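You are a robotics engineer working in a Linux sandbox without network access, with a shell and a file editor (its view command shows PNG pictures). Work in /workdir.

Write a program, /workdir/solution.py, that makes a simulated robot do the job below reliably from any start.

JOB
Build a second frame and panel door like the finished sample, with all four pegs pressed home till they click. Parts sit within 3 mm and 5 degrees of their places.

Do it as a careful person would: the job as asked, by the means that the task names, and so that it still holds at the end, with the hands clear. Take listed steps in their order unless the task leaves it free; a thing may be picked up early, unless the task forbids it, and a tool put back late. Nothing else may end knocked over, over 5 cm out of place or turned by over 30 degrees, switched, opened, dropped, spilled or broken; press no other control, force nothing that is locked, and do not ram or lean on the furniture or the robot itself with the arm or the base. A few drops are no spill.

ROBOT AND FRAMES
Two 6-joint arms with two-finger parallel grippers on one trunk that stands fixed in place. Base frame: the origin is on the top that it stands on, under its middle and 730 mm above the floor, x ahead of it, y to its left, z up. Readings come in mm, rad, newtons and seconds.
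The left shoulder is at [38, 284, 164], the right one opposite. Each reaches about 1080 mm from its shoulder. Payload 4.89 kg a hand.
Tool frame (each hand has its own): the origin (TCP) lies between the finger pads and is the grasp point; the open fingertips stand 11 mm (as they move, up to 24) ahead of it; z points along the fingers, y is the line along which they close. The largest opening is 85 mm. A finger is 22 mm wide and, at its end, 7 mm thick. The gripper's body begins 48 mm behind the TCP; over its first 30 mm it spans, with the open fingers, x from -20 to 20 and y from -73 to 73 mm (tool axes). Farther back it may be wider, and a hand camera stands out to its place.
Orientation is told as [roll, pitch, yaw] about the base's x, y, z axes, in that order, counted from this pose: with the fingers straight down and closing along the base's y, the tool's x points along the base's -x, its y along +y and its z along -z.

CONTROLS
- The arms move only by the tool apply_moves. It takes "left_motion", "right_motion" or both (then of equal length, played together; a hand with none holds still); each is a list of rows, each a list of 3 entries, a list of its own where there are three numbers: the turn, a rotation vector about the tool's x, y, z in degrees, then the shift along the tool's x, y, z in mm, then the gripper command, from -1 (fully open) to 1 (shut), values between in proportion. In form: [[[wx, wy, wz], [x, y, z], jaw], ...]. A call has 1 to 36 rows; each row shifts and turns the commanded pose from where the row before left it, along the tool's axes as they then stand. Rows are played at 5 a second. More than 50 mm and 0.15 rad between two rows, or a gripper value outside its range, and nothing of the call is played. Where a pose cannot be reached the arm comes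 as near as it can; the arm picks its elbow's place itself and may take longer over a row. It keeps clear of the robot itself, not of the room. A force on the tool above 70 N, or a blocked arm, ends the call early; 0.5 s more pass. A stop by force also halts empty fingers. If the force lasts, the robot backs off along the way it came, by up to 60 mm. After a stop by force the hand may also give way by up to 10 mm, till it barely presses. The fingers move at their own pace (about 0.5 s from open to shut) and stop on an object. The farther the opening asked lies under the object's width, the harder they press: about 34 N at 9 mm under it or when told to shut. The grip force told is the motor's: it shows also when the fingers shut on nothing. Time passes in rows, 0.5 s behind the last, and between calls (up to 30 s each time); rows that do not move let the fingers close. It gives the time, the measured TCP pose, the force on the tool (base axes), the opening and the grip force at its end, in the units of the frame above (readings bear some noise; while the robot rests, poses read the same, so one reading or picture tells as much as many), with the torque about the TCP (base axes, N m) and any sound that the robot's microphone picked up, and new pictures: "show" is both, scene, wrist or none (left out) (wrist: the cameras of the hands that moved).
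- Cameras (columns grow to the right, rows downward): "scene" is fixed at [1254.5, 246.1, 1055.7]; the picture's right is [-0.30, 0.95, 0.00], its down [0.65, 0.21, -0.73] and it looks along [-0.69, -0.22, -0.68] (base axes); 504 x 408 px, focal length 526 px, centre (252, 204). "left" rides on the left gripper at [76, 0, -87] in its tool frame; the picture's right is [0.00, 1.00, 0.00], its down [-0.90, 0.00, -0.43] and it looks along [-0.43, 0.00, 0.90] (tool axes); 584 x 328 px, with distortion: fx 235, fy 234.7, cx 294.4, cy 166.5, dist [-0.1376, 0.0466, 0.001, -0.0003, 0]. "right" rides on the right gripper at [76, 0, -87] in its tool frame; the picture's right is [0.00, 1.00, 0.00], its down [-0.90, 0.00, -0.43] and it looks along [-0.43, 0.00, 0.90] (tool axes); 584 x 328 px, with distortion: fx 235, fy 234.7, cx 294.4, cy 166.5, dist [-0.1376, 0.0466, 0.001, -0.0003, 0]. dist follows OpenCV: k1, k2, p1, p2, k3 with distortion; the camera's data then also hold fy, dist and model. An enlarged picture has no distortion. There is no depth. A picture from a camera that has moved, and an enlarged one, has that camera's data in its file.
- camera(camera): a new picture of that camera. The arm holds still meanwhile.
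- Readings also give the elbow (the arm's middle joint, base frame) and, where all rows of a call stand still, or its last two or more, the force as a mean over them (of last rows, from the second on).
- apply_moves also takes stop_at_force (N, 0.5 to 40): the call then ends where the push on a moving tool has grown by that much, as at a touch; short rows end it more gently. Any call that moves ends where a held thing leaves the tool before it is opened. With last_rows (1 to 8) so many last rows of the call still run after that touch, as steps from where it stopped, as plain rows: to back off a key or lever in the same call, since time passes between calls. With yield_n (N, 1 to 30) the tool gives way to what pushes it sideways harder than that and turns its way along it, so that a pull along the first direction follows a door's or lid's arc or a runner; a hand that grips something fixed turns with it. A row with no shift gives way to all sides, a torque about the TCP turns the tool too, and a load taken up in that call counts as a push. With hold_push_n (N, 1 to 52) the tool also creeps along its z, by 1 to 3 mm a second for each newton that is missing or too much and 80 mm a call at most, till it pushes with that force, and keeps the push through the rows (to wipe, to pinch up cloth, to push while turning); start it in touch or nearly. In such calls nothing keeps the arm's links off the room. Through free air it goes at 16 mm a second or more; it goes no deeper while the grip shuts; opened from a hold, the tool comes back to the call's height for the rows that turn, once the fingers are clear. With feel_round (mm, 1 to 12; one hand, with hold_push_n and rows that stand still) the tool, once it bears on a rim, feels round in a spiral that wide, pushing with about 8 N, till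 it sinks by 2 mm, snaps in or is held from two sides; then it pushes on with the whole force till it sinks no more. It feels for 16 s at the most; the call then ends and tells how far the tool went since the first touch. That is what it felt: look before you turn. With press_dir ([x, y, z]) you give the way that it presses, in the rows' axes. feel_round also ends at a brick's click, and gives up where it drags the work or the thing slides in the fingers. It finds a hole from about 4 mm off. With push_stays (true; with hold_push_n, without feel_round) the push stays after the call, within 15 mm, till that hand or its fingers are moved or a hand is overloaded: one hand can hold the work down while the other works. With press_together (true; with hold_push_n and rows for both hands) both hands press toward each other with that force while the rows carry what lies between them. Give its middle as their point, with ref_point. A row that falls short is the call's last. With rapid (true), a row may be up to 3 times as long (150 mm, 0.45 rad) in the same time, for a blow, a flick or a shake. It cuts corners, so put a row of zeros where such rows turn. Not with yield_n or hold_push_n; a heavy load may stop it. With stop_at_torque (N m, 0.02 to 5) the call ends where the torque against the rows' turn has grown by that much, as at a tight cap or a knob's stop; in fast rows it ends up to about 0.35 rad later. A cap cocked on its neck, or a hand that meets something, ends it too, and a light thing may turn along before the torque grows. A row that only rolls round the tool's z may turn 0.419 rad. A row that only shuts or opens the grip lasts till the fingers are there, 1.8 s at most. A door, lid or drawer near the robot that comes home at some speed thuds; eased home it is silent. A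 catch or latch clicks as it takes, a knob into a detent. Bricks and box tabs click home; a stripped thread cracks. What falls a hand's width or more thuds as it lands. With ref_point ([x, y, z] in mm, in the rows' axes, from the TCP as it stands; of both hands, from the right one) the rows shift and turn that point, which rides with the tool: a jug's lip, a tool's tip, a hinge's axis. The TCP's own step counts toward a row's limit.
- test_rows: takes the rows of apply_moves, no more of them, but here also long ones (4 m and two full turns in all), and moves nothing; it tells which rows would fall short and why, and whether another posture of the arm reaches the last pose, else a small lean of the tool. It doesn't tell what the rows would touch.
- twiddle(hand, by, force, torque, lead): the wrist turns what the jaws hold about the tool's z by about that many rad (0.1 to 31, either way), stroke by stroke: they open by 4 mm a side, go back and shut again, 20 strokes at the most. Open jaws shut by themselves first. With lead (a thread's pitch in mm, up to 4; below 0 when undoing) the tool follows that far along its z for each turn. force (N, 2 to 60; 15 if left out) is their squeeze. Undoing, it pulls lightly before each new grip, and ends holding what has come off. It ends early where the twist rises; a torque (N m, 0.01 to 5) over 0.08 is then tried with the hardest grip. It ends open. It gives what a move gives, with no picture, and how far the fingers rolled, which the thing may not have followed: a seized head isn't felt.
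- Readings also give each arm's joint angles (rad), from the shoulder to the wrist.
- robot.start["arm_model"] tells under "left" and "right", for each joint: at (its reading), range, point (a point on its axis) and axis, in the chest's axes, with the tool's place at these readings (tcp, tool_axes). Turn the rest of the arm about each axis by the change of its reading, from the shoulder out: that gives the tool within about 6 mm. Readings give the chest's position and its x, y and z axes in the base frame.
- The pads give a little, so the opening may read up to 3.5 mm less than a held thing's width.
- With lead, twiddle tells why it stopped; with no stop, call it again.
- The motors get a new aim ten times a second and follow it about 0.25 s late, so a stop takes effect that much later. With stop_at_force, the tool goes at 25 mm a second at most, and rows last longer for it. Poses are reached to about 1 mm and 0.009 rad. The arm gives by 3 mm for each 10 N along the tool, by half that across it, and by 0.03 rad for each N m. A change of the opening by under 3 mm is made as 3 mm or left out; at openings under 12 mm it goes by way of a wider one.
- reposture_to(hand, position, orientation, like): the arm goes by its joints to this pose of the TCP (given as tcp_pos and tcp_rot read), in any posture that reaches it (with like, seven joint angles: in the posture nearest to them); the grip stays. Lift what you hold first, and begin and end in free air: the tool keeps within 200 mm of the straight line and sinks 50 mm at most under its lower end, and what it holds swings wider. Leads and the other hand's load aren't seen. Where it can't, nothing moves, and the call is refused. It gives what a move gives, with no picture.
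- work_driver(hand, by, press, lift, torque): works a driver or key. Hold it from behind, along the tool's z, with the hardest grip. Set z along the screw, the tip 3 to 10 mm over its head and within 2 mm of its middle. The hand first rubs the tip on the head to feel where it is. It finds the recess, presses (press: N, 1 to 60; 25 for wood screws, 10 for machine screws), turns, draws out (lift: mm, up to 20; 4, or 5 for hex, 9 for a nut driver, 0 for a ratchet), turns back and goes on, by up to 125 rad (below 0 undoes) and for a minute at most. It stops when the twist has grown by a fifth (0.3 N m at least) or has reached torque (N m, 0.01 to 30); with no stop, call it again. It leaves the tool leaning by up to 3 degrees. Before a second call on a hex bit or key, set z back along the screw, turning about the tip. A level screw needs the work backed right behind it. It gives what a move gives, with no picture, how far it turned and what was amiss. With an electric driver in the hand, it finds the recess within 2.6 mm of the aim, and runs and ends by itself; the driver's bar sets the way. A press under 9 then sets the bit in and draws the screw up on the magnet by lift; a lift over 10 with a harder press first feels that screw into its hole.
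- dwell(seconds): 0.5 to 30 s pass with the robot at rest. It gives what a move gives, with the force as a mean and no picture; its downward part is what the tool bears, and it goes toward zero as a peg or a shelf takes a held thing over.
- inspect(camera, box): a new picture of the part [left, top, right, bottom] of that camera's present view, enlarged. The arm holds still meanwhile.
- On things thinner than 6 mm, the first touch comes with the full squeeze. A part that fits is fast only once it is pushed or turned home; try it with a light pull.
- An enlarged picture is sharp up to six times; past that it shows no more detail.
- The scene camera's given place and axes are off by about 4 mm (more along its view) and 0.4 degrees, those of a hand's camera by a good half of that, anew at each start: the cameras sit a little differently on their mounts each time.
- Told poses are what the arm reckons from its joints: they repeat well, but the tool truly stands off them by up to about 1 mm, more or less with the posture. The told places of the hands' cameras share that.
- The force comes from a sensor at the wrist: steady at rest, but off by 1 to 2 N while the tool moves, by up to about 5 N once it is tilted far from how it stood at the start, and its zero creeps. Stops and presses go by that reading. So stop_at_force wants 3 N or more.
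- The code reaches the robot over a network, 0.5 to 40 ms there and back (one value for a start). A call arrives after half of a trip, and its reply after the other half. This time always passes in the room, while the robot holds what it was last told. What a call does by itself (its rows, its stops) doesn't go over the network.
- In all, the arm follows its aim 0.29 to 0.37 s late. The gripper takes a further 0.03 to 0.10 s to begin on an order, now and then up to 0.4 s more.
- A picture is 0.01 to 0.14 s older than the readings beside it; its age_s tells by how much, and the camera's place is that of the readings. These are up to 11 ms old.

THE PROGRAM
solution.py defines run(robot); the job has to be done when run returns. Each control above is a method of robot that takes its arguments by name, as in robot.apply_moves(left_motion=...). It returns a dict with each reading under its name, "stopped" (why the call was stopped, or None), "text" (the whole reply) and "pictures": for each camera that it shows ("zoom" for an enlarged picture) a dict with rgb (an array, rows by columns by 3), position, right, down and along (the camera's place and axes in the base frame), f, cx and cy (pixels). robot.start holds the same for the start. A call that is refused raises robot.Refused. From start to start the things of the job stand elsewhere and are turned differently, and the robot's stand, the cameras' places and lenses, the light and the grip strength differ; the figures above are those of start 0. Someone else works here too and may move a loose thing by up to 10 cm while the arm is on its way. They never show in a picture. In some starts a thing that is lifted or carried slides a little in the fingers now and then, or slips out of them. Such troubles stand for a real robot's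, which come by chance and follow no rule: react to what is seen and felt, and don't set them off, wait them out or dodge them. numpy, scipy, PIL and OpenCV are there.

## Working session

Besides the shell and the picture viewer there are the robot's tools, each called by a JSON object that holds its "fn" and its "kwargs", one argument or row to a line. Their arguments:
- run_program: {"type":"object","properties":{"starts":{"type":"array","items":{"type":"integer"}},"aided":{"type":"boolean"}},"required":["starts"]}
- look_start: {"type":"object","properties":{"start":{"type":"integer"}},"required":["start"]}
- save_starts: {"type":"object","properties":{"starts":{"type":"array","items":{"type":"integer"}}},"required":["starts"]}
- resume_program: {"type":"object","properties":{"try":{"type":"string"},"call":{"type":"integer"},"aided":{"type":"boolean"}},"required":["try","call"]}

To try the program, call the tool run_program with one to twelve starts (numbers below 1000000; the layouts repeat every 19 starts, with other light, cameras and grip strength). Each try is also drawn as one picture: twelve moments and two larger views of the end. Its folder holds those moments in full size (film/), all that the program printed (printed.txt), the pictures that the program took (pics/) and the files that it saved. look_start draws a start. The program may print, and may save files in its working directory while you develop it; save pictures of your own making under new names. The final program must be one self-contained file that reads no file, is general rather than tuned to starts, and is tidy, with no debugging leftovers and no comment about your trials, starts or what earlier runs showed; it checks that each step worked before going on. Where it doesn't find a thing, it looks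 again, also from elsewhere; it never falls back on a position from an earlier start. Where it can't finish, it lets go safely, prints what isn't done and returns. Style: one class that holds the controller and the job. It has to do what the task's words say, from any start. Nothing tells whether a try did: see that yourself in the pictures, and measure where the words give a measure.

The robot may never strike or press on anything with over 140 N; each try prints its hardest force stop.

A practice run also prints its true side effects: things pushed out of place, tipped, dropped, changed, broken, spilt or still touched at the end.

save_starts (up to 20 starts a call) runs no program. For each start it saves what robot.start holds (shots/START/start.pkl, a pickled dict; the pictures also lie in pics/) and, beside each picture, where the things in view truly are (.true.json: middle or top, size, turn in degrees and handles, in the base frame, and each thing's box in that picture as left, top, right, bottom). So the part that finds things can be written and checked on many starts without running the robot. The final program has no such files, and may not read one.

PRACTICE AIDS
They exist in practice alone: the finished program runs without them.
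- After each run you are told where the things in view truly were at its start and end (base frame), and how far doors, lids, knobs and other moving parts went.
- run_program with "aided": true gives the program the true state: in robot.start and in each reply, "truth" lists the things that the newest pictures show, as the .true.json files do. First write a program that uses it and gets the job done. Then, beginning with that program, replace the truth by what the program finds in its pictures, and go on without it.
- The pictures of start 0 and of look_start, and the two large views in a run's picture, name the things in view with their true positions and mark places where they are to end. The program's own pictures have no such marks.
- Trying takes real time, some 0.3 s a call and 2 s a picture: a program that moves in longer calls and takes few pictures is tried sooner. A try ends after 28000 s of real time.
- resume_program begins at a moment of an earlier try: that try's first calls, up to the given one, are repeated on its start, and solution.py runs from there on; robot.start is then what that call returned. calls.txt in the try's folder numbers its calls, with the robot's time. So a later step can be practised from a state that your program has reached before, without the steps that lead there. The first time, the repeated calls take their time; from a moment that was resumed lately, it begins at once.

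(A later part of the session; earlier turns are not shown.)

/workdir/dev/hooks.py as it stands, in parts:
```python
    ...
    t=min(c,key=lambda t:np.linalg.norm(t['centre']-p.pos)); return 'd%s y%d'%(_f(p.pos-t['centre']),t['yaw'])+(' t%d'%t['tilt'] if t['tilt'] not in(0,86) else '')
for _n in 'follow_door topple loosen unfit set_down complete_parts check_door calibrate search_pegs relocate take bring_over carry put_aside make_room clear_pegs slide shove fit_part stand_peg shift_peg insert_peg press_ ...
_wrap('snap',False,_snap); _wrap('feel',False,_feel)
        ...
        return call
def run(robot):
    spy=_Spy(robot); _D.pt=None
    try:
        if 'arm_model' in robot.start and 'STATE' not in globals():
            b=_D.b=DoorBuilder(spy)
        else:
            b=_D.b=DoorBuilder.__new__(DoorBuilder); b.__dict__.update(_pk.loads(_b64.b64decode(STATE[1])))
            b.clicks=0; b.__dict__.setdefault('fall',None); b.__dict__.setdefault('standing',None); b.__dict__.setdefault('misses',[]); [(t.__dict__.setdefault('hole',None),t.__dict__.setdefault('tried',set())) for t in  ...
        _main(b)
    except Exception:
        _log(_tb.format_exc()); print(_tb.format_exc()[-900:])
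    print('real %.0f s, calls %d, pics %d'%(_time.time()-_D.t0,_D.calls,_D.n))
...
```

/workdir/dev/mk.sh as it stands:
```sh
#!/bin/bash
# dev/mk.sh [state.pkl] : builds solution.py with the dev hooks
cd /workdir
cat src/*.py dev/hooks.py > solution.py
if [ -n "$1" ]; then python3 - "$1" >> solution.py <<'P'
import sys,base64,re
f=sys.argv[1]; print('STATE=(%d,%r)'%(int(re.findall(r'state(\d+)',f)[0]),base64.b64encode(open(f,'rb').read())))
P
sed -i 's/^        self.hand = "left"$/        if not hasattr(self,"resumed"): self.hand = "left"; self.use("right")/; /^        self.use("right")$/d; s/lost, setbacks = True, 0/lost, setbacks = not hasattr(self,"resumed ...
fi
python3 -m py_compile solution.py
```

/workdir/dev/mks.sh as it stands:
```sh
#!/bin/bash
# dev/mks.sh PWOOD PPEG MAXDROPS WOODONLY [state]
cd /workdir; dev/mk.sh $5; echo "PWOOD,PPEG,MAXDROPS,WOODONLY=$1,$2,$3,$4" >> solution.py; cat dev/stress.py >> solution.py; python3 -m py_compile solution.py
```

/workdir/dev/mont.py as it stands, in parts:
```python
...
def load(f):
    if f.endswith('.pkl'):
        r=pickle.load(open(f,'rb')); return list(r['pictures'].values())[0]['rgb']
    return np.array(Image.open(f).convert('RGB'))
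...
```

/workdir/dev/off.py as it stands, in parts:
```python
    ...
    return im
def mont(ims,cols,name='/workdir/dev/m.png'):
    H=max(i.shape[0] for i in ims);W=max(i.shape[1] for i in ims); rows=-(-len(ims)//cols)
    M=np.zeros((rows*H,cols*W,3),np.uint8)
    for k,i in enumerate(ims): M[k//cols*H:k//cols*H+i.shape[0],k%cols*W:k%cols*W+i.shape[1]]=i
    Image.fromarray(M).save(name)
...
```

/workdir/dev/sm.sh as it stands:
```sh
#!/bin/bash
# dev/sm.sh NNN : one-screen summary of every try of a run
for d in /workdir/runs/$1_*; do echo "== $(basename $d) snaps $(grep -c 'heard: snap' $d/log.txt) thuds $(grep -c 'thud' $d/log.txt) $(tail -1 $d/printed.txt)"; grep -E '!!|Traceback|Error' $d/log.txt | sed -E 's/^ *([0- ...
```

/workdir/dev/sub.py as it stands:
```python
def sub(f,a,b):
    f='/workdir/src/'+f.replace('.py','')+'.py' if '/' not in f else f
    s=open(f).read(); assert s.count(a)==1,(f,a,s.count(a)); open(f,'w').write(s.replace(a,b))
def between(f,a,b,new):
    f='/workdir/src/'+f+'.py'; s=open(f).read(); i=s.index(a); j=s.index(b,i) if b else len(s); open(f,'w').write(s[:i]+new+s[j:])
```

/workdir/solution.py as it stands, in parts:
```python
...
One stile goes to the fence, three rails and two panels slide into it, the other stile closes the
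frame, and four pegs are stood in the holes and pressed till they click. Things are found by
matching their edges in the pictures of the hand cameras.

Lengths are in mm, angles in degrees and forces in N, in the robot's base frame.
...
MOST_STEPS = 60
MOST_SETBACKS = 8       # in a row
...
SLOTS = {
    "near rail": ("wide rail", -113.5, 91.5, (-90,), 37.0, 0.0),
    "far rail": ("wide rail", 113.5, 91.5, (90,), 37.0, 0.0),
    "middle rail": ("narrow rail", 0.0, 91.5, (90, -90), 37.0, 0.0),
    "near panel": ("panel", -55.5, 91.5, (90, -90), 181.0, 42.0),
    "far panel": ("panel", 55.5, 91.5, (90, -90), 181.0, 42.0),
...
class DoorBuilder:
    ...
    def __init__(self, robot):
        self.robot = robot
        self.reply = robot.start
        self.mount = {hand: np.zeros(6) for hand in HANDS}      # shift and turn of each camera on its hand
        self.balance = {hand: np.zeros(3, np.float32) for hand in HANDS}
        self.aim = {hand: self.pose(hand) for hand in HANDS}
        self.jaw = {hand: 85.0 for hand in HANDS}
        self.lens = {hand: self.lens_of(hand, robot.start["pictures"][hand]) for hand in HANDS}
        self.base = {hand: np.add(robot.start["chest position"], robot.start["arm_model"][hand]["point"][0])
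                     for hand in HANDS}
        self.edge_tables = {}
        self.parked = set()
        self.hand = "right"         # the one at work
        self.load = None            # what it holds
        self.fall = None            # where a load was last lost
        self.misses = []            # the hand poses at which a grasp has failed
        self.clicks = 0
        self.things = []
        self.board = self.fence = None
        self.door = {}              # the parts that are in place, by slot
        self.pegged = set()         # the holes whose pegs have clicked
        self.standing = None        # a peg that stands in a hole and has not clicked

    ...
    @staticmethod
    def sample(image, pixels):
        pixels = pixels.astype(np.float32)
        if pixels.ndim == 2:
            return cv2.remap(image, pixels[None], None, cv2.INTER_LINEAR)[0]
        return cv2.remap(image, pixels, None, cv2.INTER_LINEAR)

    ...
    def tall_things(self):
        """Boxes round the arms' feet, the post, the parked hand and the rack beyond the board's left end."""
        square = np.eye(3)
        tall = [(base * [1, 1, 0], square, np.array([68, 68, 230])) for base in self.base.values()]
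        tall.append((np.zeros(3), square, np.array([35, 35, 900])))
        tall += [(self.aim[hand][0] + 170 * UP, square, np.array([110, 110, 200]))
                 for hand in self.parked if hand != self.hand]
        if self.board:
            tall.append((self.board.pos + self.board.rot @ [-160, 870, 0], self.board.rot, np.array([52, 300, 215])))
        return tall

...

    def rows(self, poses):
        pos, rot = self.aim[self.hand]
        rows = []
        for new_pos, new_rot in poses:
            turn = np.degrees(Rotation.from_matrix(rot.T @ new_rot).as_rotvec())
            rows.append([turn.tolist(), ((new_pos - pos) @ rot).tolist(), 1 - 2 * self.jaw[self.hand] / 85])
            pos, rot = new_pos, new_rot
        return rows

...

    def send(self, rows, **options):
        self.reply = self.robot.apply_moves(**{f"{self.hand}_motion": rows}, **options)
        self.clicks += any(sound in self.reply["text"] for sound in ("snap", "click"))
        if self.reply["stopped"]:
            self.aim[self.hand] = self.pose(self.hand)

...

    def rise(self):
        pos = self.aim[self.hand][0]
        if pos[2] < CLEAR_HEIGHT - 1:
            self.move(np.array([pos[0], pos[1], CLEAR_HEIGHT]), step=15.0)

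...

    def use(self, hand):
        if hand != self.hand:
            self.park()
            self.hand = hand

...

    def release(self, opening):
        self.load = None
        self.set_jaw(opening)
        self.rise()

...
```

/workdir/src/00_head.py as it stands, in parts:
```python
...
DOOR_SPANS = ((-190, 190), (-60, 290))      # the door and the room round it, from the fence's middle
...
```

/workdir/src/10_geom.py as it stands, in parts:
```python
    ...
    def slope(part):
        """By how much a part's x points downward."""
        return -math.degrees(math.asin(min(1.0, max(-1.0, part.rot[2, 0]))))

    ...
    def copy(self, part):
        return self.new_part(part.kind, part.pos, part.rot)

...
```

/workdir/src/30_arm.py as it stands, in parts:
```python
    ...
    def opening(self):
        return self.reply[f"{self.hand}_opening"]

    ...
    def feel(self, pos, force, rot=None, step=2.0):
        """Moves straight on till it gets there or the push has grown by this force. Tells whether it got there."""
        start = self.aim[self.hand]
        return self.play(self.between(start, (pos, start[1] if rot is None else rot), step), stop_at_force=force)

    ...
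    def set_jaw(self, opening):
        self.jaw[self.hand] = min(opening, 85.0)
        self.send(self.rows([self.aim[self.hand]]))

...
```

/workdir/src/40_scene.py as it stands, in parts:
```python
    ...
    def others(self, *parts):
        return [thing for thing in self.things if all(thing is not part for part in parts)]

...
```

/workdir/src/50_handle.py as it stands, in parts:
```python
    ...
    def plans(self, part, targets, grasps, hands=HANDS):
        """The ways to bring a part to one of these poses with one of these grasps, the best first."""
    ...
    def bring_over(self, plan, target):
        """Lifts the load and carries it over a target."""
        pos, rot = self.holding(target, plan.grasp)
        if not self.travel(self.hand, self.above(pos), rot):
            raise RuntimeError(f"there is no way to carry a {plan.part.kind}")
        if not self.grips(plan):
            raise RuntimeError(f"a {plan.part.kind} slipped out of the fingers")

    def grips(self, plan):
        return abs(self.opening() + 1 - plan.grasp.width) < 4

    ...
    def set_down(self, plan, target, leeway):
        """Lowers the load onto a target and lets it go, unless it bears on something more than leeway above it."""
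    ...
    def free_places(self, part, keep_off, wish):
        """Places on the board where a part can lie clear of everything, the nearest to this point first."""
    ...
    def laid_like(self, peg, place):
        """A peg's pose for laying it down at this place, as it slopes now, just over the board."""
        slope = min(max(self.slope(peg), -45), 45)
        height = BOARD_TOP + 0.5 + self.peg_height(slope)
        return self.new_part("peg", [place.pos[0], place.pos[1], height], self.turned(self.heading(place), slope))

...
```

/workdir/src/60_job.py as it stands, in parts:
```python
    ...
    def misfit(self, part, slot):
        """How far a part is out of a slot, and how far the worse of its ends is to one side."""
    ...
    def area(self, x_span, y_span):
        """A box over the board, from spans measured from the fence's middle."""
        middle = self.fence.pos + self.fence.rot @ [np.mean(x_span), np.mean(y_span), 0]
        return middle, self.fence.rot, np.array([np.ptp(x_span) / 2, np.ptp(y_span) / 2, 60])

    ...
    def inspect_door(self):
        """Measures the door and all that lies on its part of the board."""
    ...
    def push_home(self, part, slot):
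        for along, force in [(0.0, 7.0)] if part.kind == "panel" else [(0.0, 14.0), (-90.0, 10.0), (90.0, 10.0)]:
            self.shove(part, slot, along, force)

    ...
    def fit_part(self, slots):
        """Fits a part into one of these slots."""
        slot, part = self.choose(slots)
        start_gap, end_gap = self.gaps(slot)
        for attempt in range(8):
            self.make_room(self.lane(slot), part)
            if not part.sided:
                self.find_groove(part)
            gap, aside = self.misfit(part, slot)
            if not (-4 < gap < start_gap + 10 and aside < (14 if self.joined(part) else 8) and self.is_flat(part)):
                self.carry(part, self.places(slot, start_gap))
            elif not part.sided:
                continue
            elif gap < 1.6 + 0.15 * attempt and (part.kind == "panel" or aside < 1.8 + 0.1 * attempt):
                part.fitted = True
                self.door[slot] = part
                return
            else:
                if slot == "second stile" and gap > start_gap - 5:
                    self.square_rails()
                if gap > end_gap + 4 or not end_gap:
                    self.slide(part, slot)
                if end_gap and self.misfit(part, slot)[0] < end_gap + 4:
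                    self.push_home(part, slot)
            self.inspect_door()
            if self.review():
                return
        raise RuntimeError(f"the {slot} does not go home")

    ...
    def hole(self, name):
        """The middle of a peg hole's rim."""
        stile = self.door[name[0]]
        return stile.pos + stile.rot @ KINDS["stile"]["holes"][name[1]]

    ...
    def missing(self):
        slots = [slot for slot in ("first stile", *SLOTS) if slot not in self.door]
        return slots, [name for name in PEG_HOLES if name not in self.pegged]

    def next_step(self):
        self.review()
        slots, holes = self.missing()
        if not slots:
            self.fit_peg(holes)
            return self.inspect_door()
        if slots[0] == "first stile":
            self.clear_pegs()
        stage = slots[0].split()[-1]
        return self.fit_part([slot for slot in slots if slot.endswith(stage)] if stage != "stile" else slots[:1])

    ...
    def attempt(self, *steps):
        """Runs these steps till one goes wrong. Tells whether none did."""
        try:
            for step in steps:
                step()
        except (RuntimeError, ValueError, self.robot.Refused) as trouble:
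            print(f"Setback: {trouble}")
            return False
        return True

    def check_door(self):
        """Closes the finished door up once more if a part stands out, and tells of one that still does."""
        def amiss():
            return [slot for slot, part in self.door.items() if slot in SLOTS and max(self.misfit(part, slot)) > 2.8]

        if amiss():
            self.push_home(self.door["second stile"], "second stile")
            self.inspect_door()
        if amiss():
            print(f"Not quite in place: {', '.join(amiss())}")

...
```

```bash
cd /workdir && cat > /tmp/e17.py <<'E'
import sys,re; sys.path.insert(0,'/workdir/dev')
from sub import *
sub('00_head','''frame, and four pegs are stood in the holes and pressed till they click. Things are found by
matching their edges in the pictures of the hand cameras.
''','''frame, and four pegs are stood in the holes and pressed till they click; a peg that stays silent
is taken to another hole. Things are found by matching their edges in the hand cameras' pictures.
''')
sub('00_head','self.hand = "right"         # the one at work','self.hand = "left"          # the one at work')
sub('20_vision','''    def sample(image, pixels):
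''','''    def sample(image, pixels):
        """An image's values at a list or a grid of pixels."""
''')
sub('30_arm','"""Boxes round the arms\' feet, the post, the parked hand and the rack beyond the board\'s left end."""',
    '"""Boxes round the arms\' feet, the post, the parked hand and the strip beyond the board\'s left end."""')
sub('30_arm','''    def rows(self, poses):
''','''    def rows(self, poses):
        """The rows of a move that takes the working hand from its last aim through these poses."""
''')
sub('30_arm','''    def send(self, rows, **options):
''','''    def send(self, rows, **options):
        """Plays rows with the working hand, and listens for a click."""
''')
sub('30_arm','''    def rise(self):
''','''    def rise(self):
        """Lifts the hand straight up till it is clear of the board."""
''')
sub('30_arm','''    def use(self, hand):
''','''    def use(self, hand):
        """Makes this hand the working one."""
''')
sub('50_handle','''    def release(self, opening):
''','''    def release(self, opening):
        """Opens the jaws this far and lifts the hand."""
''')
s=open('/workdir/src/40_scene.py').read(); open('/workdir/src/40_scene.py','w').write(re.sub(r'\btrial\b','match',s))
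sub('60_job','for attempt in range(8):','for tries in range(8):')
sub('60_job','0.15 * attempt and','0.15 * tries and')
sub('60_job','0.1 * attempt)','0.1 * tries)')
sub('60_job','''    def next_step(self):
''','''    def next_step(self):
        """Fits one more part or peg: first stile, rails, panels, second stile, pegs."""
''')
sub('60_job','except (RuntimeError, ValueError, self.robot.Refused) as trouble:','except (RuntimeError, ValueError, cv2.error, self.robot.Refused) as trouble:')
between('60_job','    def check_door(self):','def run(robot):','''    def amiss(self):
        """The slots whose parts are more than a little out of place."""
        return [slot for slot, part in self.door.items() if slot in SLOTS and max(self.misfit(part, slot)) > 2.8]

    def close_up(self):
        """Pushes the finished door together once more if a part stands out."""
        if self.amiss():
            self.push_home(self.door["second stile"], "second stile")
            self.inspect_door()

    def report(self):
        slots, holes = self.missing()
        faults = [f"the {slot} is not fitted" for slot in slots] + [f"the {slot} sits askew" for slot in self.amiss()]
        faults += [f"{len(holes)} of the pegs have not clicked"] if holes else []
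        print(f"Not done: {'; '.join(faults)}." if faults else "The door is built and all four pegs have clicked.")

    def build(self):
        """Does the job step by step. After a setback it lets go and looks the whole table over again."""
        self.attempt(self.park)
        self.hand = "right"
        recovery, setbacks = [self.survey, self.inspect_door], 0
        for _ in range(MOST_STEPS):
            if self.attempt(*recovery, self.next_step):
                recovery, setbacks = [], 0
            else:
                recovery, setbacks = [self.let_go, self.survey, self.inspect_door], setbacks + 1
            if not any(self.missing()):
                self.attempt(self.close_up)
                break
            if setbacks == MOST_SETBACKS:
                break
        self.attempt(self.let_go, self.park)
        self.report()


''')
E
python3 /tmp/e17.py && python3 /tmp/tidy.py && sed -i 's/check_door/close_up/' dev/hooks.py && python3 - <<'E'
s=open('/workdir/dev/mk.sh').read()
i=s.index("sed -i"); j=s.index("\n",i)
s=s[:i]+"""sed -i 's/^        self.attempt(self.park)$/        pass/; /^        self.hand = "right"$/d; s/recovery, setbacks = \\[self.survey, self.inspect_door\\], 0/recovery, setbacks = [], 0/' solution.py"""+s[j:]
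open('/workdir/dev/mk.sh','w').write(s)
E
sed -n '/def missing/,$p' src/60_job.py
```

```text
unused methods ['__init__']
dup []
unused consts []
unread attrs set()
no doc, >3 lines ['__init__', 'report']
long []
longest fns [(29, 'survey'), (32, 'candidates'), (33, 'edge_hits'), (38, 'slide'), (44, 'fit'), (50, 'take')] 177 methods 2102 lines
[]
    def missing(self):
        slots = [slot for slot in ("first stile", *SLOTS) if slot not in self.door]
        return slots, [name for name in PEG_HOLES if name not in self.pegged]

    def next_step(self):
        """Fits one more part or peg: first stile, rails, panels, second stile, pegs."""
        self.review()
        slots, holes = self.missing()
        if not slots:
            self.fit_peg(holes)
            return self.inspect_door()
        if slots[0] == "first stile":
            self.clear_pegs()
        stage = slots[0].split()[-1]
        return self.fit_part([slot for slot in slots if slot.endswith(stage)] if stage != "stile" else slots[:1])

    def let_go(self):
        """Puts back whatever is held and lifts the hand clear."""
        plan = self.load
        if plan and self.grips(plan):
            plan.release, place = plan.wide, self.copy(plan.part)
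            if place.kind == "peg" and abs(self.slope(place)) > 45:
                free = self.free_places(plan.part, [self.area(*DOOR_SPANS)], place.pos)
                targets = [self.laid_like(place, spot) for spot in itertools.islice(free, 12)]
                place = getattr(next(self.plans(place, targets, [plan.grasp], [self.hand]), None), "target", place)
            self.bring_over(plan, place)
            self.set_down(plan, place, math.inf)
        elif plan:
            self.things, self.fall = self.others(plan.part), self.aim[self.hand][0]
        elif self.opening() > self.jaw[self.hand] + 2:
            self.set_jaw(self.opening() + 8)
        self.load = None
        self.rise()

    def attempt(self, *steps):
        """Runs these steps till one goes wrong. Tells whether none did."""
        try:
            for step in steps:
                step()
        except (RuntimeError, ValueError, cv2.error, self.robot.Refused) as trouble:
            print(f"Setback: {trouble}")
            return False
        return True

    def amiss(self):
        """The slots whose parts are more than a little out of place."""
        return [slot for slot, part in self.door.items() if slot in SLOTS and max(self.misfit(part, slot)) > 2.8]

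    def close_up(self):
        """Pushes the finished door together once more if a part stands out."""
        if self.amiss():
            self.push_home(self.door["second stile"], "second stile")
            self.inspect_door()

    def report(self):
        slots, holes = self.missing()
        faults = [f"the {slot} is not fitted" for slot in slots] + [f"the {slot} sits askew" for slot in self.amiss()]
        faults += [f"{len(holes)} of the pegs have not clicked"] if holes else []
        print(f"Not done: {'; '.join(faults)}." if faults else "The door is built and all four pegs have clicked.")

    def build(self):
        """Does the job step by step. After a setback it lets go and looks the whole table over again."""
        self.attempt(self.park)
        self.hand = "right"
        recovery, setbacks = [self.survey, self.inspect_door], 0
        for _ in range(MOST_STEPS):
            if self.attempt(*recovery, self.next_step):
                recovery, setbacks = [], 0
            else:
                recovery, setbacks = [self.let_go, self.survey, self.inspect_door], setbacks + 1
            if not any(self.missing()):
                self.attempt(self.close_up)
                break
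            if setbacks == MOST_SETBACKS:
                break
        self.attempt(self.let_go, self.park)
        self.report()


def run(robot):
    DoorBuilder(robot).build()
```

```bash
cd /workdir && cat > /tmp/e18.py <<'E'
import sys,re; sys.path.insert(0,'/workdir/dev')
from sub import *
between('60_job','    def let_go(self):','    def attempt(self','''    def put_back(self):
        """Lays the load down where it was taken; a peg that stood upright goes to a free place."""
        plan, place = self.load, self.copy(self.load.part)
        if place.kind == "peg" and abs(self.slope(place)) > 45:
            free = self.free_places(plan.part, [self.area(*DOOR_SPANS)], place.pos)
            targets = [self.laid_like(place, spot) for spot in itertools.islice(free, 12)]
            place = getattr(next(self.plans(place, targets, [plan.grasp], [self.hand]), None), "target", place)
        plan.release = plan.wide
        self.bring_over(plan, place)
        self.set_down(plan, place, math.inf)

    def let_go(self):
        """Puts back whatever is held, or else down under the hand, and lifts the hand clear."""
        plan = self.load
        if plan and self.grips(plan):
            self.attempt(self.put_back)
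        if self.load:
            self.things, self.fall = self.others(plan.part), self.aim[self.hand][0]
            if self.grips(plan):
                self.feel(self.fall * [1, 1, 0], 5.0, step=3.0)
                self.set_jaw(plan.wide)
        elif self.opening() > self.jaw[self.hand] + 2:
            self.set_jaw(self.opening() + 8)
        self.load = None
        self.rise()

''')
sub('60_job','''    def report(self):
''','''    def report(self):
        """Prints what is not done, if anything."""
''')
E
python3 /tmp/e18.py && python3 /tmp/tidy.py | tail -4 && cat dev/stress.py && dev/mks.sh 0.25 0.3 4 0
```

```text
no doc, >3 lines ['__init__']
long []
longest fns [(29, 'survey'), (32, 'candidates'), (33, 'edge_hits'), (38, 'slide'), (44, 'fit'), (50, 'take')] 178 methods 2111 lines
[]

# ---- practice only: drop loads in mid-carry
import random as _rnd
_R=_rnd.Random(int(_time.time()*1000)%100000); _D.drops=0
_fo=DoorBuilder.follow
def _follow(self,poses):
    plan=self.load
    if plan and _tb.extract_stack()[-2].name in('travel',) and _D.drops<MAXDROPS and len(poses)>3 and 'let_go' not in [f.name for f in _tb.extract_stack()]:
        peg=plan.part.kind=='peg'
        obs=self.boxes([t for t in self.others(plan.part,self.board,self.fence) if t.kind!='peg'])
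        over=[k for k,(p,r) in enumerate(poses) if np.mean(self.distance((p+plan.points@r.T)*[1,1,0]+[0,0,22],obs)<0)>.1]
        if _R.random()<(PPEG if peg else PWOOD)*(1 if over else .3):
            k=_R.choice(over) if over and _R.random()<.85 else _R.randrange(len(poses))
            _D.drops+=1
            _fo(self,poses[:k+1])
            j=self.jaw[self.hand]
            _log('!! INJECTED DROP of',plan.part.kind,'at',_f(self.aim[self.hand][0]),_f(self.aim[self.hand][1]))
            self.set_jaw(plan.grasp.width+25); self.set_jaw(j)
            raise RuntimeError('a move was stopped: injected drop')
    return _fo(self,poses)
DoorBuilder.follow=_follow
if WOODONLY:
    _mi=DoorBuilder.missing
    DoorBuilder.missing=lambda self:(_mi(self)[0],[])
```

{"fn": "run_program", "kwargs": {
  "starts": [76,77,78,79,80,81,82,83,84,85,86,87],
  "aided": true
}}

```text
start 76: the program ran to its end; ended at 1266 s after 1045 calls; force stops 0; side effects: none; picture: runs/049_start76/film.png
truly, at the start (base frame, mm): door stile middle [348.0, 398.0, 22.0], turned -90.0 degrees; narrow door rail middle [402.0, -272.0, 22.0], turned 90.0 degrees; wide door rail middle [480.0, -272.0, 22.0], turned 90.0 degrees; wide door rail middle [324.0, -272.0, 22.0], turned -90.0 degrees; raised panel middle [469.0, 245.0, 22.0], turned -170.0 degrees; raised panel middle [214.0, 258.0, 22.0], turned 47.0 degrees; door stile middle [455.0, 51.0, 22.0], turned -40.0 degrees; panel door parts board middle [360.0, -100.0, 8.0], turned 90.0 degrees
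truly, at the end (base frame, mm): door stile middle [364.0, -118.0, 22.0], turned 90.0 degrees; narrow door rail middle [364.0, -26.0, 22.0], turned 90.0 degrees; wide door rail middle [478.0, -26.0, 22.0], turned 90.0 degrees; wide door rail middle [251.0, -27.0, 22.0], turned -90.0 degrees; raised panel middle [420.0, -27.0, 22.0], turned -90.0 degrees; raised panel middle [308.0, -27.0, 22.0], turned 90.0 degrees; dark peg middle [478.0, -110.0, 30.0], turned -171.0 degrees; dark peg middle [251.0, -110.0, 30.0], turned 104.0 degrees; dark peg middle [250.0, 57.0, 30.0], turned -136.0 degrees; dark peg middle [477.0, 57.0, 30.0], turned 166.0 degrees; door stile middle [364.0, 65.0, 22.0], turned -90.0 degrees
Setback: a move was stopped: injected drop
Setback: a move was stopped: injected drop
Setback: a move was stopped: injected drop
Setback: a move was stopped: injected drop
The door is built and all four pegs have clicked.
real 1124 s, calls 1045, pics 218

start 77: the program ran to its end; ended at 1313 s after 1034 calls; force stops 0; side effects: none; picture: runs/049_start77/film.png
truly, at the start (base frame, mm): door stile middle [348.0, 498.0, 22.0], turned -90.0 degrees; narrow door rail middle [402.0, -172.0, 22.0], turned 90.0 degrees; wide door rail middle [480.0, -172.0, 22.0], turned 90.0 degrees; wide door rail middle [324.0, -172.0, 22.0], turned -90.0 degrees; raised panel middle [461.0, 362.0, 22.0], turned -20.0 degrees; raised panel middle [234.0, 283.0, 22.0], turned -27.0 degrees; door stile middle [341.0, 121.0, 22.0], turned 114.0 degrees; panel door parts board middle [360.0, 0.0, 8.0], turned 90.0 degrees; split spindle middle [236.0, 585.0, 82.0], turned 90.0 degrees
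truly, at the end (base frame, mm): door stile middle [358.0, -18.0, 22.0], turned 90.0 degrees; narrow door rail middle [358.0, 73.0, 22.0], turned 90.0 degrees; wide door rail middle [472.0, 73.0, 22.0], turned 90.0 degrees; wide door rail middle [245.0, 73.0, 22.0], turned -90.0 degrees; raised panel middle [413.0, 73.0, 22.0], turned -90.0 degrees; raised panel middle [303.0, 74.0, 22.0], turned -90.0 degrees; dark peg middle [472.0, -10.0, 30.0], turned -165.0 degrees; dark peg middle [245.0, -10.0, 30.0], turned 140.0 degrees; dark peg middle [245.0, 157.0, 30.0], turned -10.0 degrees; dark peg middle [472.0, 156.0, 30.0], turned -172.0 degrees; door stile middle [358.0, 165.0, 22.0], turned -90.0 degrees
Setback: a move was stopped: injected drop
Setback: a move was stopped: injected drop
Setback: a move was stopped: injected drop
Setback: a move was stopped: injected drop
The door is built and all four pegs have clicked.
real 1177 s, calls 1034, pics 206

start 78: the program ran to its end; ended at 1446 s after 1145 calls; force stops 0; side effects: none; picture: runs/049_start78/film.png
truly, at the start (base frame, mm): door stile middle [295.0, 488.0, 22.0], turned 0.0 degrees; narrow door rail middle [402.0, -172.0, 22.0], turned 90.0 degrees; wide door rail middle [480.0, -172.0, 22.0], turned 90.0 degrees; wide door rail middle [324.0, -172.0, 22.0], turned -90.0 degrees; raised panel middle [482.0, 241.0, 22.0], turned 133.0 degrees; raised panel middle [195.0, 243.0, 22.0], turned 96.0 degrees; dark peg middle [270.0, -178.0, 15.0], turned -138.0 degrees; dark peg middle [275.0, -240.0, 15.0], turned -145.0 degrees; door stile middle [348.0, -18.0, 22.0], turned 90.0 degrees; finished sample door middle [348.0, -408.0, 29.0], turned 90.0 degrees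; panel door parts board middle [360.0, 0.0, 8.0], turned 90.0 degrees
truly, at the end (base frame, mm): door stile middle [358.0, 165.0, 22.0], turned -90.0 degrees; narrow door rail middle [358.0, 73.0, 22.0], turned 90.0 degrees; wide door rail middle [472.0, 73.0, 22.0], turned 90.0 degrees; wide door rail middle [245.0, 73.0, 22.0], turned -90.0 degrees; raised panel middle [414.0, 73.0, 22.0], turned 90.0 degrees; raised panel middle [303.0, 73.0, 22.0], turned -90.0 degrees; dark peg middle [245.0, 156.0, 30.0], turned -165.0 degrees; dark peg middle [245.0, -10.0, 30.0], turned -100.0 degrees; dark peg middle [472.0, -10.0, 30.0], turned -165.0 degrees; dark peg middle [472.0, 156.0, 30.0], turned -163.0 degrees; door stile middle [358.0, -18.0, 22.0], turned 90.0 degrees
Setback: a move was stopped: injected drop
Setback: a move was stopped: injected drop
Setback: a move was stopped: injected drop
Setback: a move was stopped: injected drop
Setback: a move was stopped: stopped in row 14 (right hand): the held thing left the tool; the commanded pose is now the measured one
The door is built and all four pegs have clicked.
real 1343 s, calls 1145, pics 223

start 79: the program ran to its end; ended at 2016 s after 1751 calls; force stops 0; side effects: none; picture: runs/049_start79/film.png
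truly, at the start (base frame, mm): door stile middle [348.0, 398.0, 22.0], turned -90.0 degrees; narrow door rail middle [395.0, -237.0, 22.0], turned -87.0 degrees; wide door rail middle [461.0, -241.0, 22.0], turned 89.0 degrees; wide door rail middle [324.0, -272.0, 22.0], turned -90.0 degrees; raised panel middle [412.0, 268.0, 22.0], turned 90.0 degrees; raised panel middle [211.0, 203.0, 22.0], turned 125.0 degrees; door stile middle [457.0, 49.0, 22.0], turned 143.0 degrees; panel door parts board middle [360.0, -100.0, 8.0], turned 90.0 degrees; peg block middle [232.0, -272.0, 20.0], turned 90.0 degrees; finished sample door middle [348.0, -508.0, 29.0], turned 90.0 degrees
truly, at the end (base frame, mm): door stile middle [360.0, 65.0, 22.0], turned -90.0 degrees; narrow door rail middle [359.0, -27.0, 22.0], turned -90.0 degrees; wide door rail middle [473.0, -27.0, 22.0], turned 90.0 degrees; wide door rail middle [246.0, -27.0, 22.0], turned -90.0 degrees; raised panel middle [415.0, -27.0, 22.0], turned 90.0 degrees; raised panel middle [304.0, -27.0, 22.0], turned 90.0 degrees; dark peg middle [246.0, 57.0, 30.0], turned -118.0 degrees; dark peg middle [473.0, 56.0, 30.0], turned 165.0 degrees; dark peg middle [473.0, -110.0, 30.0], turned -105.0 degrees; dark peg middle [246.0, -110.0, 30.0], turned -132.0 degrees; door stile middle [359.0, -118.0, 22.0], turned 90.0 degrees
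Setback: a move was stopped: stopped in row 4 (left hand): the held thing left the tool; the commanded pose is now the measured one
Setback: a move was stopped: injected drop
Setback: a move was stopped: stopped in row 4 (left hand): the held thing left the tool; the commanded pose is now the measured one
Setback: a move was stopped: stopped in row 5 (left hand): the held thing left the tool; the commanded pose is now the measured one
Setback: a move was stopped: injected drop
Setback: a move was stopped: injected drop
Setback: a move was stopped: stopped in row 6 (left hand): the held thing left the tool; the commanded pose is now the measured one
Setback: a peg cannot be moved aside
Setback: no peg is to be seen
Setback: no peg is to be seen
The door is built and all four pegs have clicked.
real 1749 s, calls 1751, pics 421

start 80: the program ran to its end; ended at 1201 s after 956 calls; force stops 0; side effects: none; picture: runs/049_start80/film.png
truly, at the start (base frame, mm): door stile middle [414.0, 441.0, 20.0], turned -106.0 degrees; narrow door rail middle [473.0, -271.0, 22.0], turned 58.0 degrees; wide door rail middle [466.0, -15.0, 22.0], turned 175.0 degrees; wide door rail middle [324.0, -272.0, 22.0], turned -90.0 degrees; raised panel middle [492.0, 235.0, 22.0], turned -110.0 degrees; raised panel middle [168.0, 193.0, 20.0], turned 12.0 degrees; door stile middle [348.0, -118.0, 22.0], turned 90.0 degrees; turned knob middle [225.0, 562.0, 193.0], turned 90.0 degrees; split spindle middle [236.0, 485.0, 82.0], turned 90.0 degrees; panel door parts board middle [360.0, -100.0, 8.0], turned 90.0 degrees
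truly, at the end (base frame, mm): door stile middle [349.0, 65.0, 22.0], turned -90.0 degrees; narrow door rail middle [348.0, -27.0, 22.0], turned 90.0 degrees; wide door rail middle [462.0, -27.0, 22.0], turned 90.0 degrees; wide door rail middle [235.0, -27.0, 22.0], turned -90.0 degrees; raised panel middle [403.0, -27.0, 22.0], turned -90.0 degrees; raised panel middle [292.0, -27.0, 22.0], turned -90.0 degrees; dark peg middle [462.0, -110.0, 30.0], turned -134.0 degrees; dark peg middle [235.0, -110.0, 30.0], turned -39.0 degrees; dark peg middle [235.0, 57.0, 30.0], turned -133.0 degrees; dark peg middle [462.0, 57.0, 30.0], turned -74.0 degrees; door stile middle [349.0, -118.0, 22.0], turned 90.0 degrees
Setback: a move was stopped: injected drop
Setback: a move was stopped: injected drop
Setback: a move was stopped: injected drop
Setback: a move was stopped: injected drop
The door is built and all four pegs have clicked.
real 1060 s, calls 956, pics 201

start 81: the program ran to its end; ended at 831 s after 684 calls; force stops 0; side effects: none; picture: runs/049_start81/film.png
truly, at the start (base frame, mm): door stile middle [348.0, 498.0, 22.0], turned -90.0 degrees; narrow door rail middle [402.0, -172.0, 22.0], turned 90.0 degrees; wide door rail middle [480.0, -172.0, 22.0], turned 90.0 degrees; wide door rail middle [433.0, 64.0, 22.0], turned -8.0 degrees; raised panel middle [459.0, 355.0, 22.0], turned -5.0 degrees; raised panel middle [187.0, 191.0, 22.0], turned 111.0 degrees; dark peg middle [153.0, 56.0, 5.0], turned -13.0 degrees; dark peg middle [266.0, -192.0, 15.0], turned -7.0 degrees; dark peg middle [219.0, -73.0, 15.0], turned -177.0 degrees; door stile middle [348.0, -18.0, 22.0], turned 90.0 degrees; panel door parts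 board middle [360.0, 0.0, 8.0], turned 90.0 degrees; turned knob middle [225.0, 662.0, 193.0], turned 90.0 degrees; split spindle middle [236.0, 585.0, 82.0], turned 90.0 degrees; split spindle middle [184.0, 585.0, 82.0], turned -170.0 degrees
truly, at the end (base frame, mm): door stile middle [348.0, 498.0, 22.0], turned -90.0 degrees; narrow door rail middle [364.0, 146.0, 22.0], turned 75.0 degrees; wide door rail middle [360.0, -26.0, 25.0], turned 6.0 degrees; wide door rail middle [482.0, 202.0, 22.0], turned 81.0 degrees; raised panel middle [457.0, 377.0, 22.0], turned 8.0 degrees; raised panel middle [268.0, 378.0, 22.0], turned 171.0 degrees; dark peg middle [153.0, 56.0, 5.0], turned -13.0 degrees; dark peg middle [189.0, -208.0, 14.0], turned 97.0 degrees; dark peg middle [266.0, -192.0, 15.0], turned -7.0 degrees; dark peg middle [219.0, -73.0, 15.0], turned -177.0 degrees; door stile middle [340.0, 54.0, 22.0], turned 78.0 degrees
Setback: a move was stopped: injected drop
Setback: a move was stopped: injected drop
Setback: a wide rail is not where it was seen
Setback: something lies where a wide rail is to go
Setback: a move was stopped: stopped in row 4 (right hand): the held thing left the tool; the commanded pose is now the measured one
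Setback: a wide rail does not come free
Setback: a wide rail is not where it was seen
Setback: a wide rail is not where it was seen
Not done: the near rail is not fitted; the far rail is not fitted; the near panel is not fitted; the far panel is not fitted; the second stile is not fitted; the middle rail sits askew; 4 of the pegs have not clicked.
real 824 s, calls 684, pics 173

start 82: the program ran to its end; ended at 1067 s after 886 calls; force stops 0; side effects: none; picture: runs/049_start82/film.png
truly, at the start (base frame, mm): door stile middle [348.0, 498.0, 22.0], turned -90.0 degrees; narrow door rail middle [402.0, -172.0, 22.0], turned 90.0 degrees; wide door rail middle [480.0, -172.0, 22.0], turned 90.0 degrees; wide door rail middle [420.0, 44.0, 22.0], turned 2.0 degrees; raised panel middle [434.0, 353.0, 22.0], turned 110.0 degrees; raised panel middle [269.0, 286.0, 22.0], turned 107.0 degrees; door stile middle [348.0, -18.0, 22.0], turned 90.0 degrees; panel door parts board middle [360.0, 0.0, 8.0], turned 90.0 degrees; split spindle middle [236.0, 585.0, 82.0], turned 90.0 degrees; peg block middle [232.0, -172.0, 20.0], turned 90.0 degrees
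truly, at the end (base frame, mm): door stile middle [348.0, 165.0, 22.0], turned -90.0 degrees; narrow door rail middle [349.0, 74.0, 22.0], turned 90.0 degrees; wide door rail middle [462.0, 73.0, 22.0], turned 90.0 degrees; wide door rail middle [235.0, 74.0, 22.0], turned -90.0 degrees; raised panel middle [405.0, 73.0, 22.0], turned 90.0 degrees; raised panel middle [294.0, 73.0, 22.0], turned 90.0 degrees; dark peg middle [235.0, 157.0, 30.0], turned -108.0 degrees; dark peg middle [462.0, 157.0, 30.0], turned 47.0 degrees; dark peg middle [462.0, -10.0, 30.0], turned -135.0 degrees; dark peg middle [235.0, -10.0, 30.0], turned 104.0 degrees; door stile middle [349.0, -18.0, 22.0], turned 90.0 degrees
Setback: a move was stopped: injected drop
Setback: a move was stopped: injected drop
Setback: a move was stopped: injected drop
The door is built and all four pegs have clicked.
real 969 s, calls 886, pics 179

start 83: the program ran to its end; ended at 1449 s after 1121 calls; force stops 0; side effects: none; picture: runs/049_start83/film.png
truly, at the start (base frame, mm): door stile middle [348.0, 398.0, 22.0], turned -90.0 degrees; narrow door rail middle [402.0, -272.0, 22.0], turned 90.0 degrees; wide door rail middle [534.0, -274.0, 22.0], turned -91.0 degrees; wide door rail middle [324.0, -272.0, 22.0], turned -90.0 degrees; raised panel middle [463.0, 175.0, 22.0], turned -90.0 degrees; raised panel middle [227.0, 202.0, 22.0], turned 11.0 degrees; door stile middle [348.0, -118.0, 22.0], turned 90.0 degrees
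truly, at the end (base frame, mm): door stile middle [350.0, 65.0, 22.0], turned -90.0 degrees; narrow door rail middle [350.0, -26.0, 22.0], turned 90.0 degrees; wide door rail middle [463.0, -26.0, 22.0], turned 90.0 degrees; wide door rail middle [236.0, -26.0, 22.0], turned -90.0 degrees; raised panel middle [405.0, -27.0, 22.0], turned -90.0 degrees; raised panel middle [295.0, -26.0, 22.0], turned 90.0 degrees; dark peg middle [236.0, 57.0, 30.0], turned 165.0 degrees; dark peg middle [463.0, 57.0, 30.0], turned -44.0 degrees; dark peg middle [464.0, -109.0, 30.0], turned -126.0 degrees; dark peg middle [237.0, -110.0, 30.0], turned -171.0 degrees; door stile middle [351.0, -118.0, 22.0], turned 90.0 degrees
Setback: a move was stopped: injected drop
Setback: a move was stopped: injected drop
Setback: a move was stopped: injected drop
Setback: a move was stopped: injected drop
Setback: a move was stopped: stopped in row 11 (right hand): the held thing left the tool; the commanded pose is now the measured one
The door is built and all four pegs have clicked.
real 1326 s, calls 1121, pics 215

start 84: the program ran to its end; ended at 1653 s after 1308 calls; force stops 0; side effects: none; picture: runs/049_start84/film.png
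truly, at the start (base frame, mm): door stile middle [278.0, 513.0, 22.0], turned -91.0 degrees; narrow door rail middle [402.0, -172.0, 22.0], turned 90.0 degrees; wide door rail middle [468.0, -172.0, 22.0], turned 86.0 degrees; wide door rail middle [324.0, -172.0, 22.0], turned -90.0 degrees; raised panel middle [337.0, 349.0, 22.0], turned 121.0 degrees; raised panel middle [279.0, 147.0, 22.0], turned -50.0 degrees; dark peg middle [224.0, 37.0, 15.0], turned 116.0 degrees; dark peg middle [289.0, 38.0, 15.0], turned 180.0 degrees; door stile middle [348.0, -18.0, 22.0], turned 90.0 degrees; split spindle middle [236.0, 585.0, 82.0], turned 90.0 degrees; panel door parts board middle [360.0, 0.0, 8.0], turned 90.0 degrees; turned knob middle [225.0, 662.0, 193.0], turned 90.0 degrees; split spindle middle [184.0, 585.0, 82.0], turned -170.0 degrees; spindle middle [225.0, 709.0, 96.0], turned 90.0 degrees; spindle block middle [210.0, 585.0, 11.0], turned 90.0 degrees; top rail middle [225.0, 780.0, 166.0], turned 90.0 degrees
truly, at the end (base frame, mm): door stile middle [348.0, 165.0, 22.0], turned -90.0 degrees; narrow door rail middle [347.0, 73.0, 22.0], turned 90.0 degrees; wide door rail middle [461.0, 73.0, 22.0], turned 90.0 degrees; wide door rail middle [234.0, 74.0, 22.0], turned -90.0 degrees; raised panel middle [291.0, 74.0, 22.0], turned 90.0 degrees; raised panel middle [402.0, 74.0, 22.0], turned -90.0 degrees; dark peg middle [461.0, -10.0, 30.0], turned 174.0 degrees; dark peg middle [234.0, -10.0, 30.0], turned 39.0 degrees; dark peg middle [234.0, 157.0, 30.0], turned 140.0 degrees; dark peg middle [461.0, 156.0, 30.0], turned -166.0 degrees; door stile middle [347.0, -18.0, 22.0], turned 90.0 degrees
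Setback: a move was stopped: injected drop
Setback: a move was stopped: stopped in row 7 (left hand): the held thing left the tool; the commanded pose is now the measured one
Setback: a move was stopped: injected drop
Setback: a move was stopped: injected drop
Setback: a move was stopped: stopped in row 11 (right hand): the held thing left the tool; the commanded pose is now the measured one
Setback: a move was stopped: stopped in row 5 (right hand): the held thing left the tool; the commanded pose is now the measured one
Setback: a move was stopped: stopped in row 5 (right hand): the held thing left the tool; the commanded pose is now the measured one
Setback: a move was stopped: stopped in row 5 (right hand): the held thing left the tool; the commanded pose is now the measured one
Setback: a move was stopped: injected drop
The door is built and all four pegs have clicked.
real 1499 s, calls 1308, pics 268

start 85: the program ran to its end; ended at 1417 s after 1096 calls; force stops 0; side effects: none; picture: runs/049_start85/film.png
truly, at the start (base frame, mm): door stile middle [443.0, 524.0, 22.0], turned 28.0 degrees; narrow door rail middle [544.0, -198.0, 18.0], turned -90.0 degrees; wide door rail middle [480.0, -172.0, 22.0], turned 90.0 degrees; wide door rail middle [324.0, -172.0, 22.0], turned -90.0 degrees; raised panel middle [485.0, 209.0, 22.0], turned 96.0 degrees; raised panel middle [212.0, 239.0, 22.0], turned -8.0 degrees; dark peg middle [214.0, 112.0, 15.0], turned 168.0 degrees; door stile middle [327.0, 26.0, 22.0], turned -102.0 degrees; finished sample door middle [348.0, -408.0, 29.0], turned 90.0 degrees
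truly, at the end (base frame, mm): door stile middle [361.0, 165.0, 22.0], turned -90.0 degrees; narrow door rail middle [360.0, 73.0, 22.0], turned -90.0 degrees; wide door rail middle [473.0, 74.0, 22.0], turned 90.0 degrees; wide door rail middle [246.0, 73.0, 22.0], turned -90.0 degrees; raised panel middle [415.0, 73.0, 22.0], turned 90.0 degrees; raised panel middle [304.0, 73.0, 22.0], turned -90.0 degrees; dark peg middle [247.0, 157.0, 30.0], turned -139.0 degrees; dark peg middle [474.0, 157.0, 30.0], turned -164.0 degrees; dark peg middle [473.0, -10.0, 30.0], turned 166.0 degrees; dark peg middle [246.0, -10.0, 30.0], turned 109.0 degrees; door stile middle [359.0, -18.0, 22.0], turned 90.0 degrees
Setback: a move was stopped: injected drop
Setback: a move was stopped: injected drop
Setback: a move was stopped: injected drop
Setback: a move was stopped: injected drop
Setback: a peg cannot be moved aside
The door is built and all four pegs have clicked.
real 1255 s, calls 1096, pics 221

start 86: the program ran to its end; ended at 1252 s after 1011 calls; force stops 0; side effects: none; picture: runs/049_start86/film.png
truly, at the start (base frame, mm): door stile middle [426.0, 484.0, 22.0], turned 90.0 degrees; narrow door rail middle [402.0, -172.0, 22.0], turned 90.0 degrees; wide door rail middle [480.0, -172.0, 22.0], turned 90.0 degrees; wide door rail middle [324.0, -172.0, 22.0], turned -90.0 degrees; raised panel middle [378.0, 348.0, 22.0], turned -146.0 degrees; raised panel middle [289.0, 160.0, 22.0], turned -94.0 degrees; dark peg middle [287.0, 43.0, 15.0], turned 132.0 degrees; door stile middle [444.0, 107.0, 22.0], turned -155.0 degrees; panel door parts board middle [360.0, 0.0, 8.0], turned 90.0 degrees; split spindle middle [236.0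, 585.0, 82.0], turned 90.0 degrees
truly, at the end (base frame, mm): door stile middle [360.0, 166.0, 22.0], turned -90.0 degrees; narrow door rail middle [361.0, 74.0, 22.0], turned 90.0 degrees; wide door rail middle [247.0, 74.0, 22.0], turned -90.0 degrees; wide door rail middle [474.0, 74.0, 22.0], turned 90.0 degrees; raised panel middle [416.0, 73.0, 22.0], turned -90.0 degrees; raised panel middle [305.0, 73.0, 22.0], turned -90.0 degrees; dark peg middle [247.0, 157.0, 30.0], turned -164.0 degrees; dark peg middle [248.0, -9.0, 30.0], turned 105.0 degrees; dark peg middle [475.0, -9.0, 30.0], turned -111.0 degrees; dark peg middle [474.0, 157.0, 30.0], turned -135.0 degrees; door stile middle [362.0, -18.0, 22.0], turned 90.0 degrees
Setback: a move was stopped: injected drop
Setback: a move was stopped: injected drop
Setback: a move was stopped: injected drop
Setback: a move was stopped: injected drop
The door is built and all four pegs have clicked.
real 1108 s, calls 1011, pics 214

start 87: the program ran to its end; ended at 1305 s after 1072 calls; force stops 0; side effects: none; picture: runs/049_start87/film.png
truly, at the start (base frame, mm): door stile middle [348.0, 498.0, 22.0], turned -90.0 degrees; narrow door rail middle [402.0, -172.0, 22.0], turned 90.0 degrees; wide door rail middle [480.0, -172.0, 22.0], turned 90.0 degrees; wide door rail middle [324.0, -172.0, 22.0], turned -90.0 degrees; raised panel middle [491.0, 361.0, 22.0], turned 97.0 degrees; raised panel middle [223.0, 280.0, 22.0], turned 93.0 degrees; dark peg middle [255.0, -228.0, 15.0], turned 169.0 degrees; dark peg middle [194.0, -262.0, 15.0], turned -115.0 degrees; dark peg middle [270.0, -156.0, 15.0], turned -160.0 degrees; dark peg middle [150.0, -139.0, 5.0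], turned 146.0 degrees; door stile middle [411.0, 113.0, 22.0], turned -127.0 degrees; panel door parts board middle [360.0, 0.0, 8.0], turned 90.0 degrees; peg block middle [232.0, -172.0, 20.0], turned 90.0 degrees
truly, at the end (base frame, mm): door stile middle [359.0, 165.0, 22.0], turned -90.0 degrees; narrow door rail middle [360.0, 74.0, 22.0], turned 91.0 degrees; wide door rail middle [473.0, 74.0, 22.0], turned 91.0 degrees; wide door rail middle [247.0, 74.0, 22.0], turned -89.0 degrees; raised panel middle [415.0, 74.0, 22.0], turned 90.0 degrees; raised panel middle [304.0, 74.0, 22.0], turned 90.0 degrees; dark peg middle [475.0, -9.0, 30.0], turned -164.0 degrees; dark peg middle [248.0, -10.0, 30.0], turned 123.0 degrees; dark peg middle [245.0, 157.0, 30.0], turned 132.0 degrees; dark peg middle [472.0, 157.0, 30.0], turned -135.0 degrees; door stile middle [361.0, -18.0, 22.0], turned 90.0 degrees
Setback: a move was stopped: injected drop
Setback: a move was stopped: injected drop
Setback: a move was stopped: injected drop
Setback: a move was stopped: injected drop
The door is built and all four pegs have clicked.
real 1163 s, calls 1072, pics 235
```

```bash
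cd /workdir; N=9 dev/sm.sh 049 | grep -v 'injected drop' | cut -c1-130
```

```text
== 049_start76 snaps 4 thuds 0 real 1124 s, calls 1045, pics 218
  231 !! INJECTED DROP of wide rail at [287.2 -131.0 95.0] R(-90.0,-0.0)
  351 !! INJECTED DROP of stile at [431.9 174.9 95.0] R(31.8,-0.0)
  402 !! INJECTED DROP of wide rail at [479.8 -146.0 95.0] R(-90.1,0.0)
  479 !! INJECTED DROP of wide rail at [476.5 -105.6 95.0] R(-90.0,-0.0)
== 049_start77 snaps 4 thuds 0 real 1177 s, calls 1034, pics 206
  141 !! INJECTED DROP of narrow rail at [382.0 -46.1 95.0] R(89.9,0.0)
  192 !! INJECTED DROP of narrow rail at [383.9 -92.1 95.0] R(-89.1,11.8)
  304 !! INJECTED DROP of wide rail at [472.8 47.7 95.0] R(89.9,0.0)
  355 !! INJECTED DROP of wide rail at [470.7 -64.8 95.0] R(89.5,6.4)
== 049_start78 snaps 4 thuds 0 real 1343 s, calls 1145, pics 223
  163 !! INJECTED DROP of narrow rail at [374.4 15.1 95.0] R(-90.1,-0.0)
  214 !! INJECTED DROP of narrow rail at [374.5 6.7 95.0] R(86.1,12.2)
  265 !! INJECTED DROP of narrow rail at [377.5 -8.0 95.0] R(-93.2,-15.1)
  335 !! INJECTED DROP of narrow rail at [368.5 22.4 95.0] R(-90.3,-0.0)
  517 !! row 14 (right hand): the held thing left the tool
== 049_start79 snaps 4 thuds 0 real 1749 s, calls 1751, pics 421
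  139 !! row 4 (left hand): the held thing left the tool
  270 !! INJECTED DROP of wide rail at [465.4 -134.9 95.0] R(-89.9,0.0)
  339 !! row 4 (left hand): the held thing left the tool
  482 !! row 5 (left hand): the held thing left the tool
  531 !! INJECTED DROP of wide rail at [469.5 -105.0 95.0] R(-89.9,-0.0)
  710 !! INJECTED DROP of panel at [247.1 183.1 95.0] R(110.9,0.0)
== 049_start80 snaps 4 thuds 0 real 1060 s, calls 956, pics 201
  339 !! INJECTED DROP of panel at [229.4 173.1 95.0] R(-39.0,-2.6)
  384 !! INJECTED DROP of panel at [267.6 148.6 95.0] R(-51.4,-0.0)
  589 !! INJECTED DROP of peg at [233.5 -53.5 105.6] R(-55.1,-23.8)
  887 !! INJECTED DROP of peg at [249.1 -140.8 95.0] R(18.3,0.0)
== 049_start81 snaps 0 thuds 0 real 824 s, calls 684, pics 173
  172 !! INJECTED DROP of panel at [248.5 333.8 95.0] R(157.0,0.0)
  223 !! INJECTED DROP of wide rail at [361.5 -36.8 95.0] R(4.1,0.0)
  298 !! a wide rail is not where it was seen
  390 !! something lies where a wide rail is to go
  454 !! row 4 (right hand): the held thing left the tool
  554 !! a wide rail does not come free
  609 !! a wide rail is not where it was seen
Not done: the near rail is not fitted; the far rail is not fitted; the near panel is not fitted; the far panel is not fitted; the 
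== 049_start82 snaps 4 thuds 0 real 969 s, calls 886, pics 179
  101 !! INJECTED DROP of narrow rail at [386.3 -87.0 95.0] R(-90.0,-0.0)
  676 !! INJECTED DROP of peg at [216.9 -233.9 95.0] R(9.3,0.0)
  791 !! INJECTED DROP of peg at [235.3 -135.3 95.0] R(-33.2,0.0)
== 049_start83 snaps 4 thuds 0 real 1326 s, calls 1121, pics 215
  274 !! INJECTED DROP of panel at [260.0 177.7 95.0] R(50.6,-0.0)
  622 !! INJECTED DROP of peg at [255.5 -125.6 105.3] R(-53.0,-20.0)
  693 !! INJECTED DROP of peg at [238.6 -131.4 95.0] R(-119.4,0.0)
  767 !! INJECTED DROP of peg at [245.3 -115.9 105.4] R(-52.9,-20.8)
  844 !! row 11 (right hand): the held thing left the tool
== 049_start84 snaps 4 thuds 0 real 1499 s, calls 1308, pics 268
  200 !! INJECTED DROP of panel at [363.5 18.7 95.0] R(113.6,0.0)
  267 !! row 7 (left hand): the held thing left the tool
  311 !! INJECTED DROP of narrow rail at [385.3 -106.9 95.0] R(-91.0,9.1)
  426 !! INJECTED DROP of wide rail at [287.4 -59.1 95.0] R(-90.0,-0.0)
  503 !! row 11 (right hand): the held thing left the tool
  572 !! row 5 (right hand): the held thing left the tool
== 049_start85 snaps 4 thuds 0 real 1255 s, calls 1096, pics 221
  169 !! INJECTED DROP of narrow rail at [440.6 -19.0 95.0] R(-90.1,0.7)
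  220 !! INJECTED DROP of narrow rail at [427.3 -204.5 95.0] R(-87.8,0.1)
  390 !! INJECTED DROP of panel at [402.3 -91.8 92.7] R(91.7,-0.3)
  684 !! INJECTED DROP of peg at [237.2 5.8 107.2] R(-59.6,-29.9)
  977 !! a peg cannot be moved aside
== 049_start86 snaps 4 thuds 0 real 1108 s, calls 1011, pics 214
  128 !! INJECTED DROP of stile at [365.8 -2.7 95.0] R(-172.2,-0.0)
  221 !! INJECTED DROP of wide rail at [409.2 -12.4 95.0] R(-11.8,-0.0)
  342 !! INJECTED DROP of panel at [305.1 -24.7 95.0] R(88.4,-0.0)
  762 !! INJECTED DROP of peg at [424.7 75.3 105.6] R(-25.3,-14.9)
== 049_start87 snaps 4 thuds 0 real 1163 s, calls 1072, pics 235
  217 !! INJECTED DROP of panel at [248.3 337.8 95.0] R(132.4,0.0)
  515 !! INJECTED DROP of peg at [216.3 -156.9 95.0] R(-98.7,0.0)
  567 !! INJECTED DROP of peg at [224.6 -245.9 95.0] R(-61.7,-0.0)
  617 !! INJECTED DROP of peg at [276.2 -152.1 96.7] R(-50.2,48.1)
```

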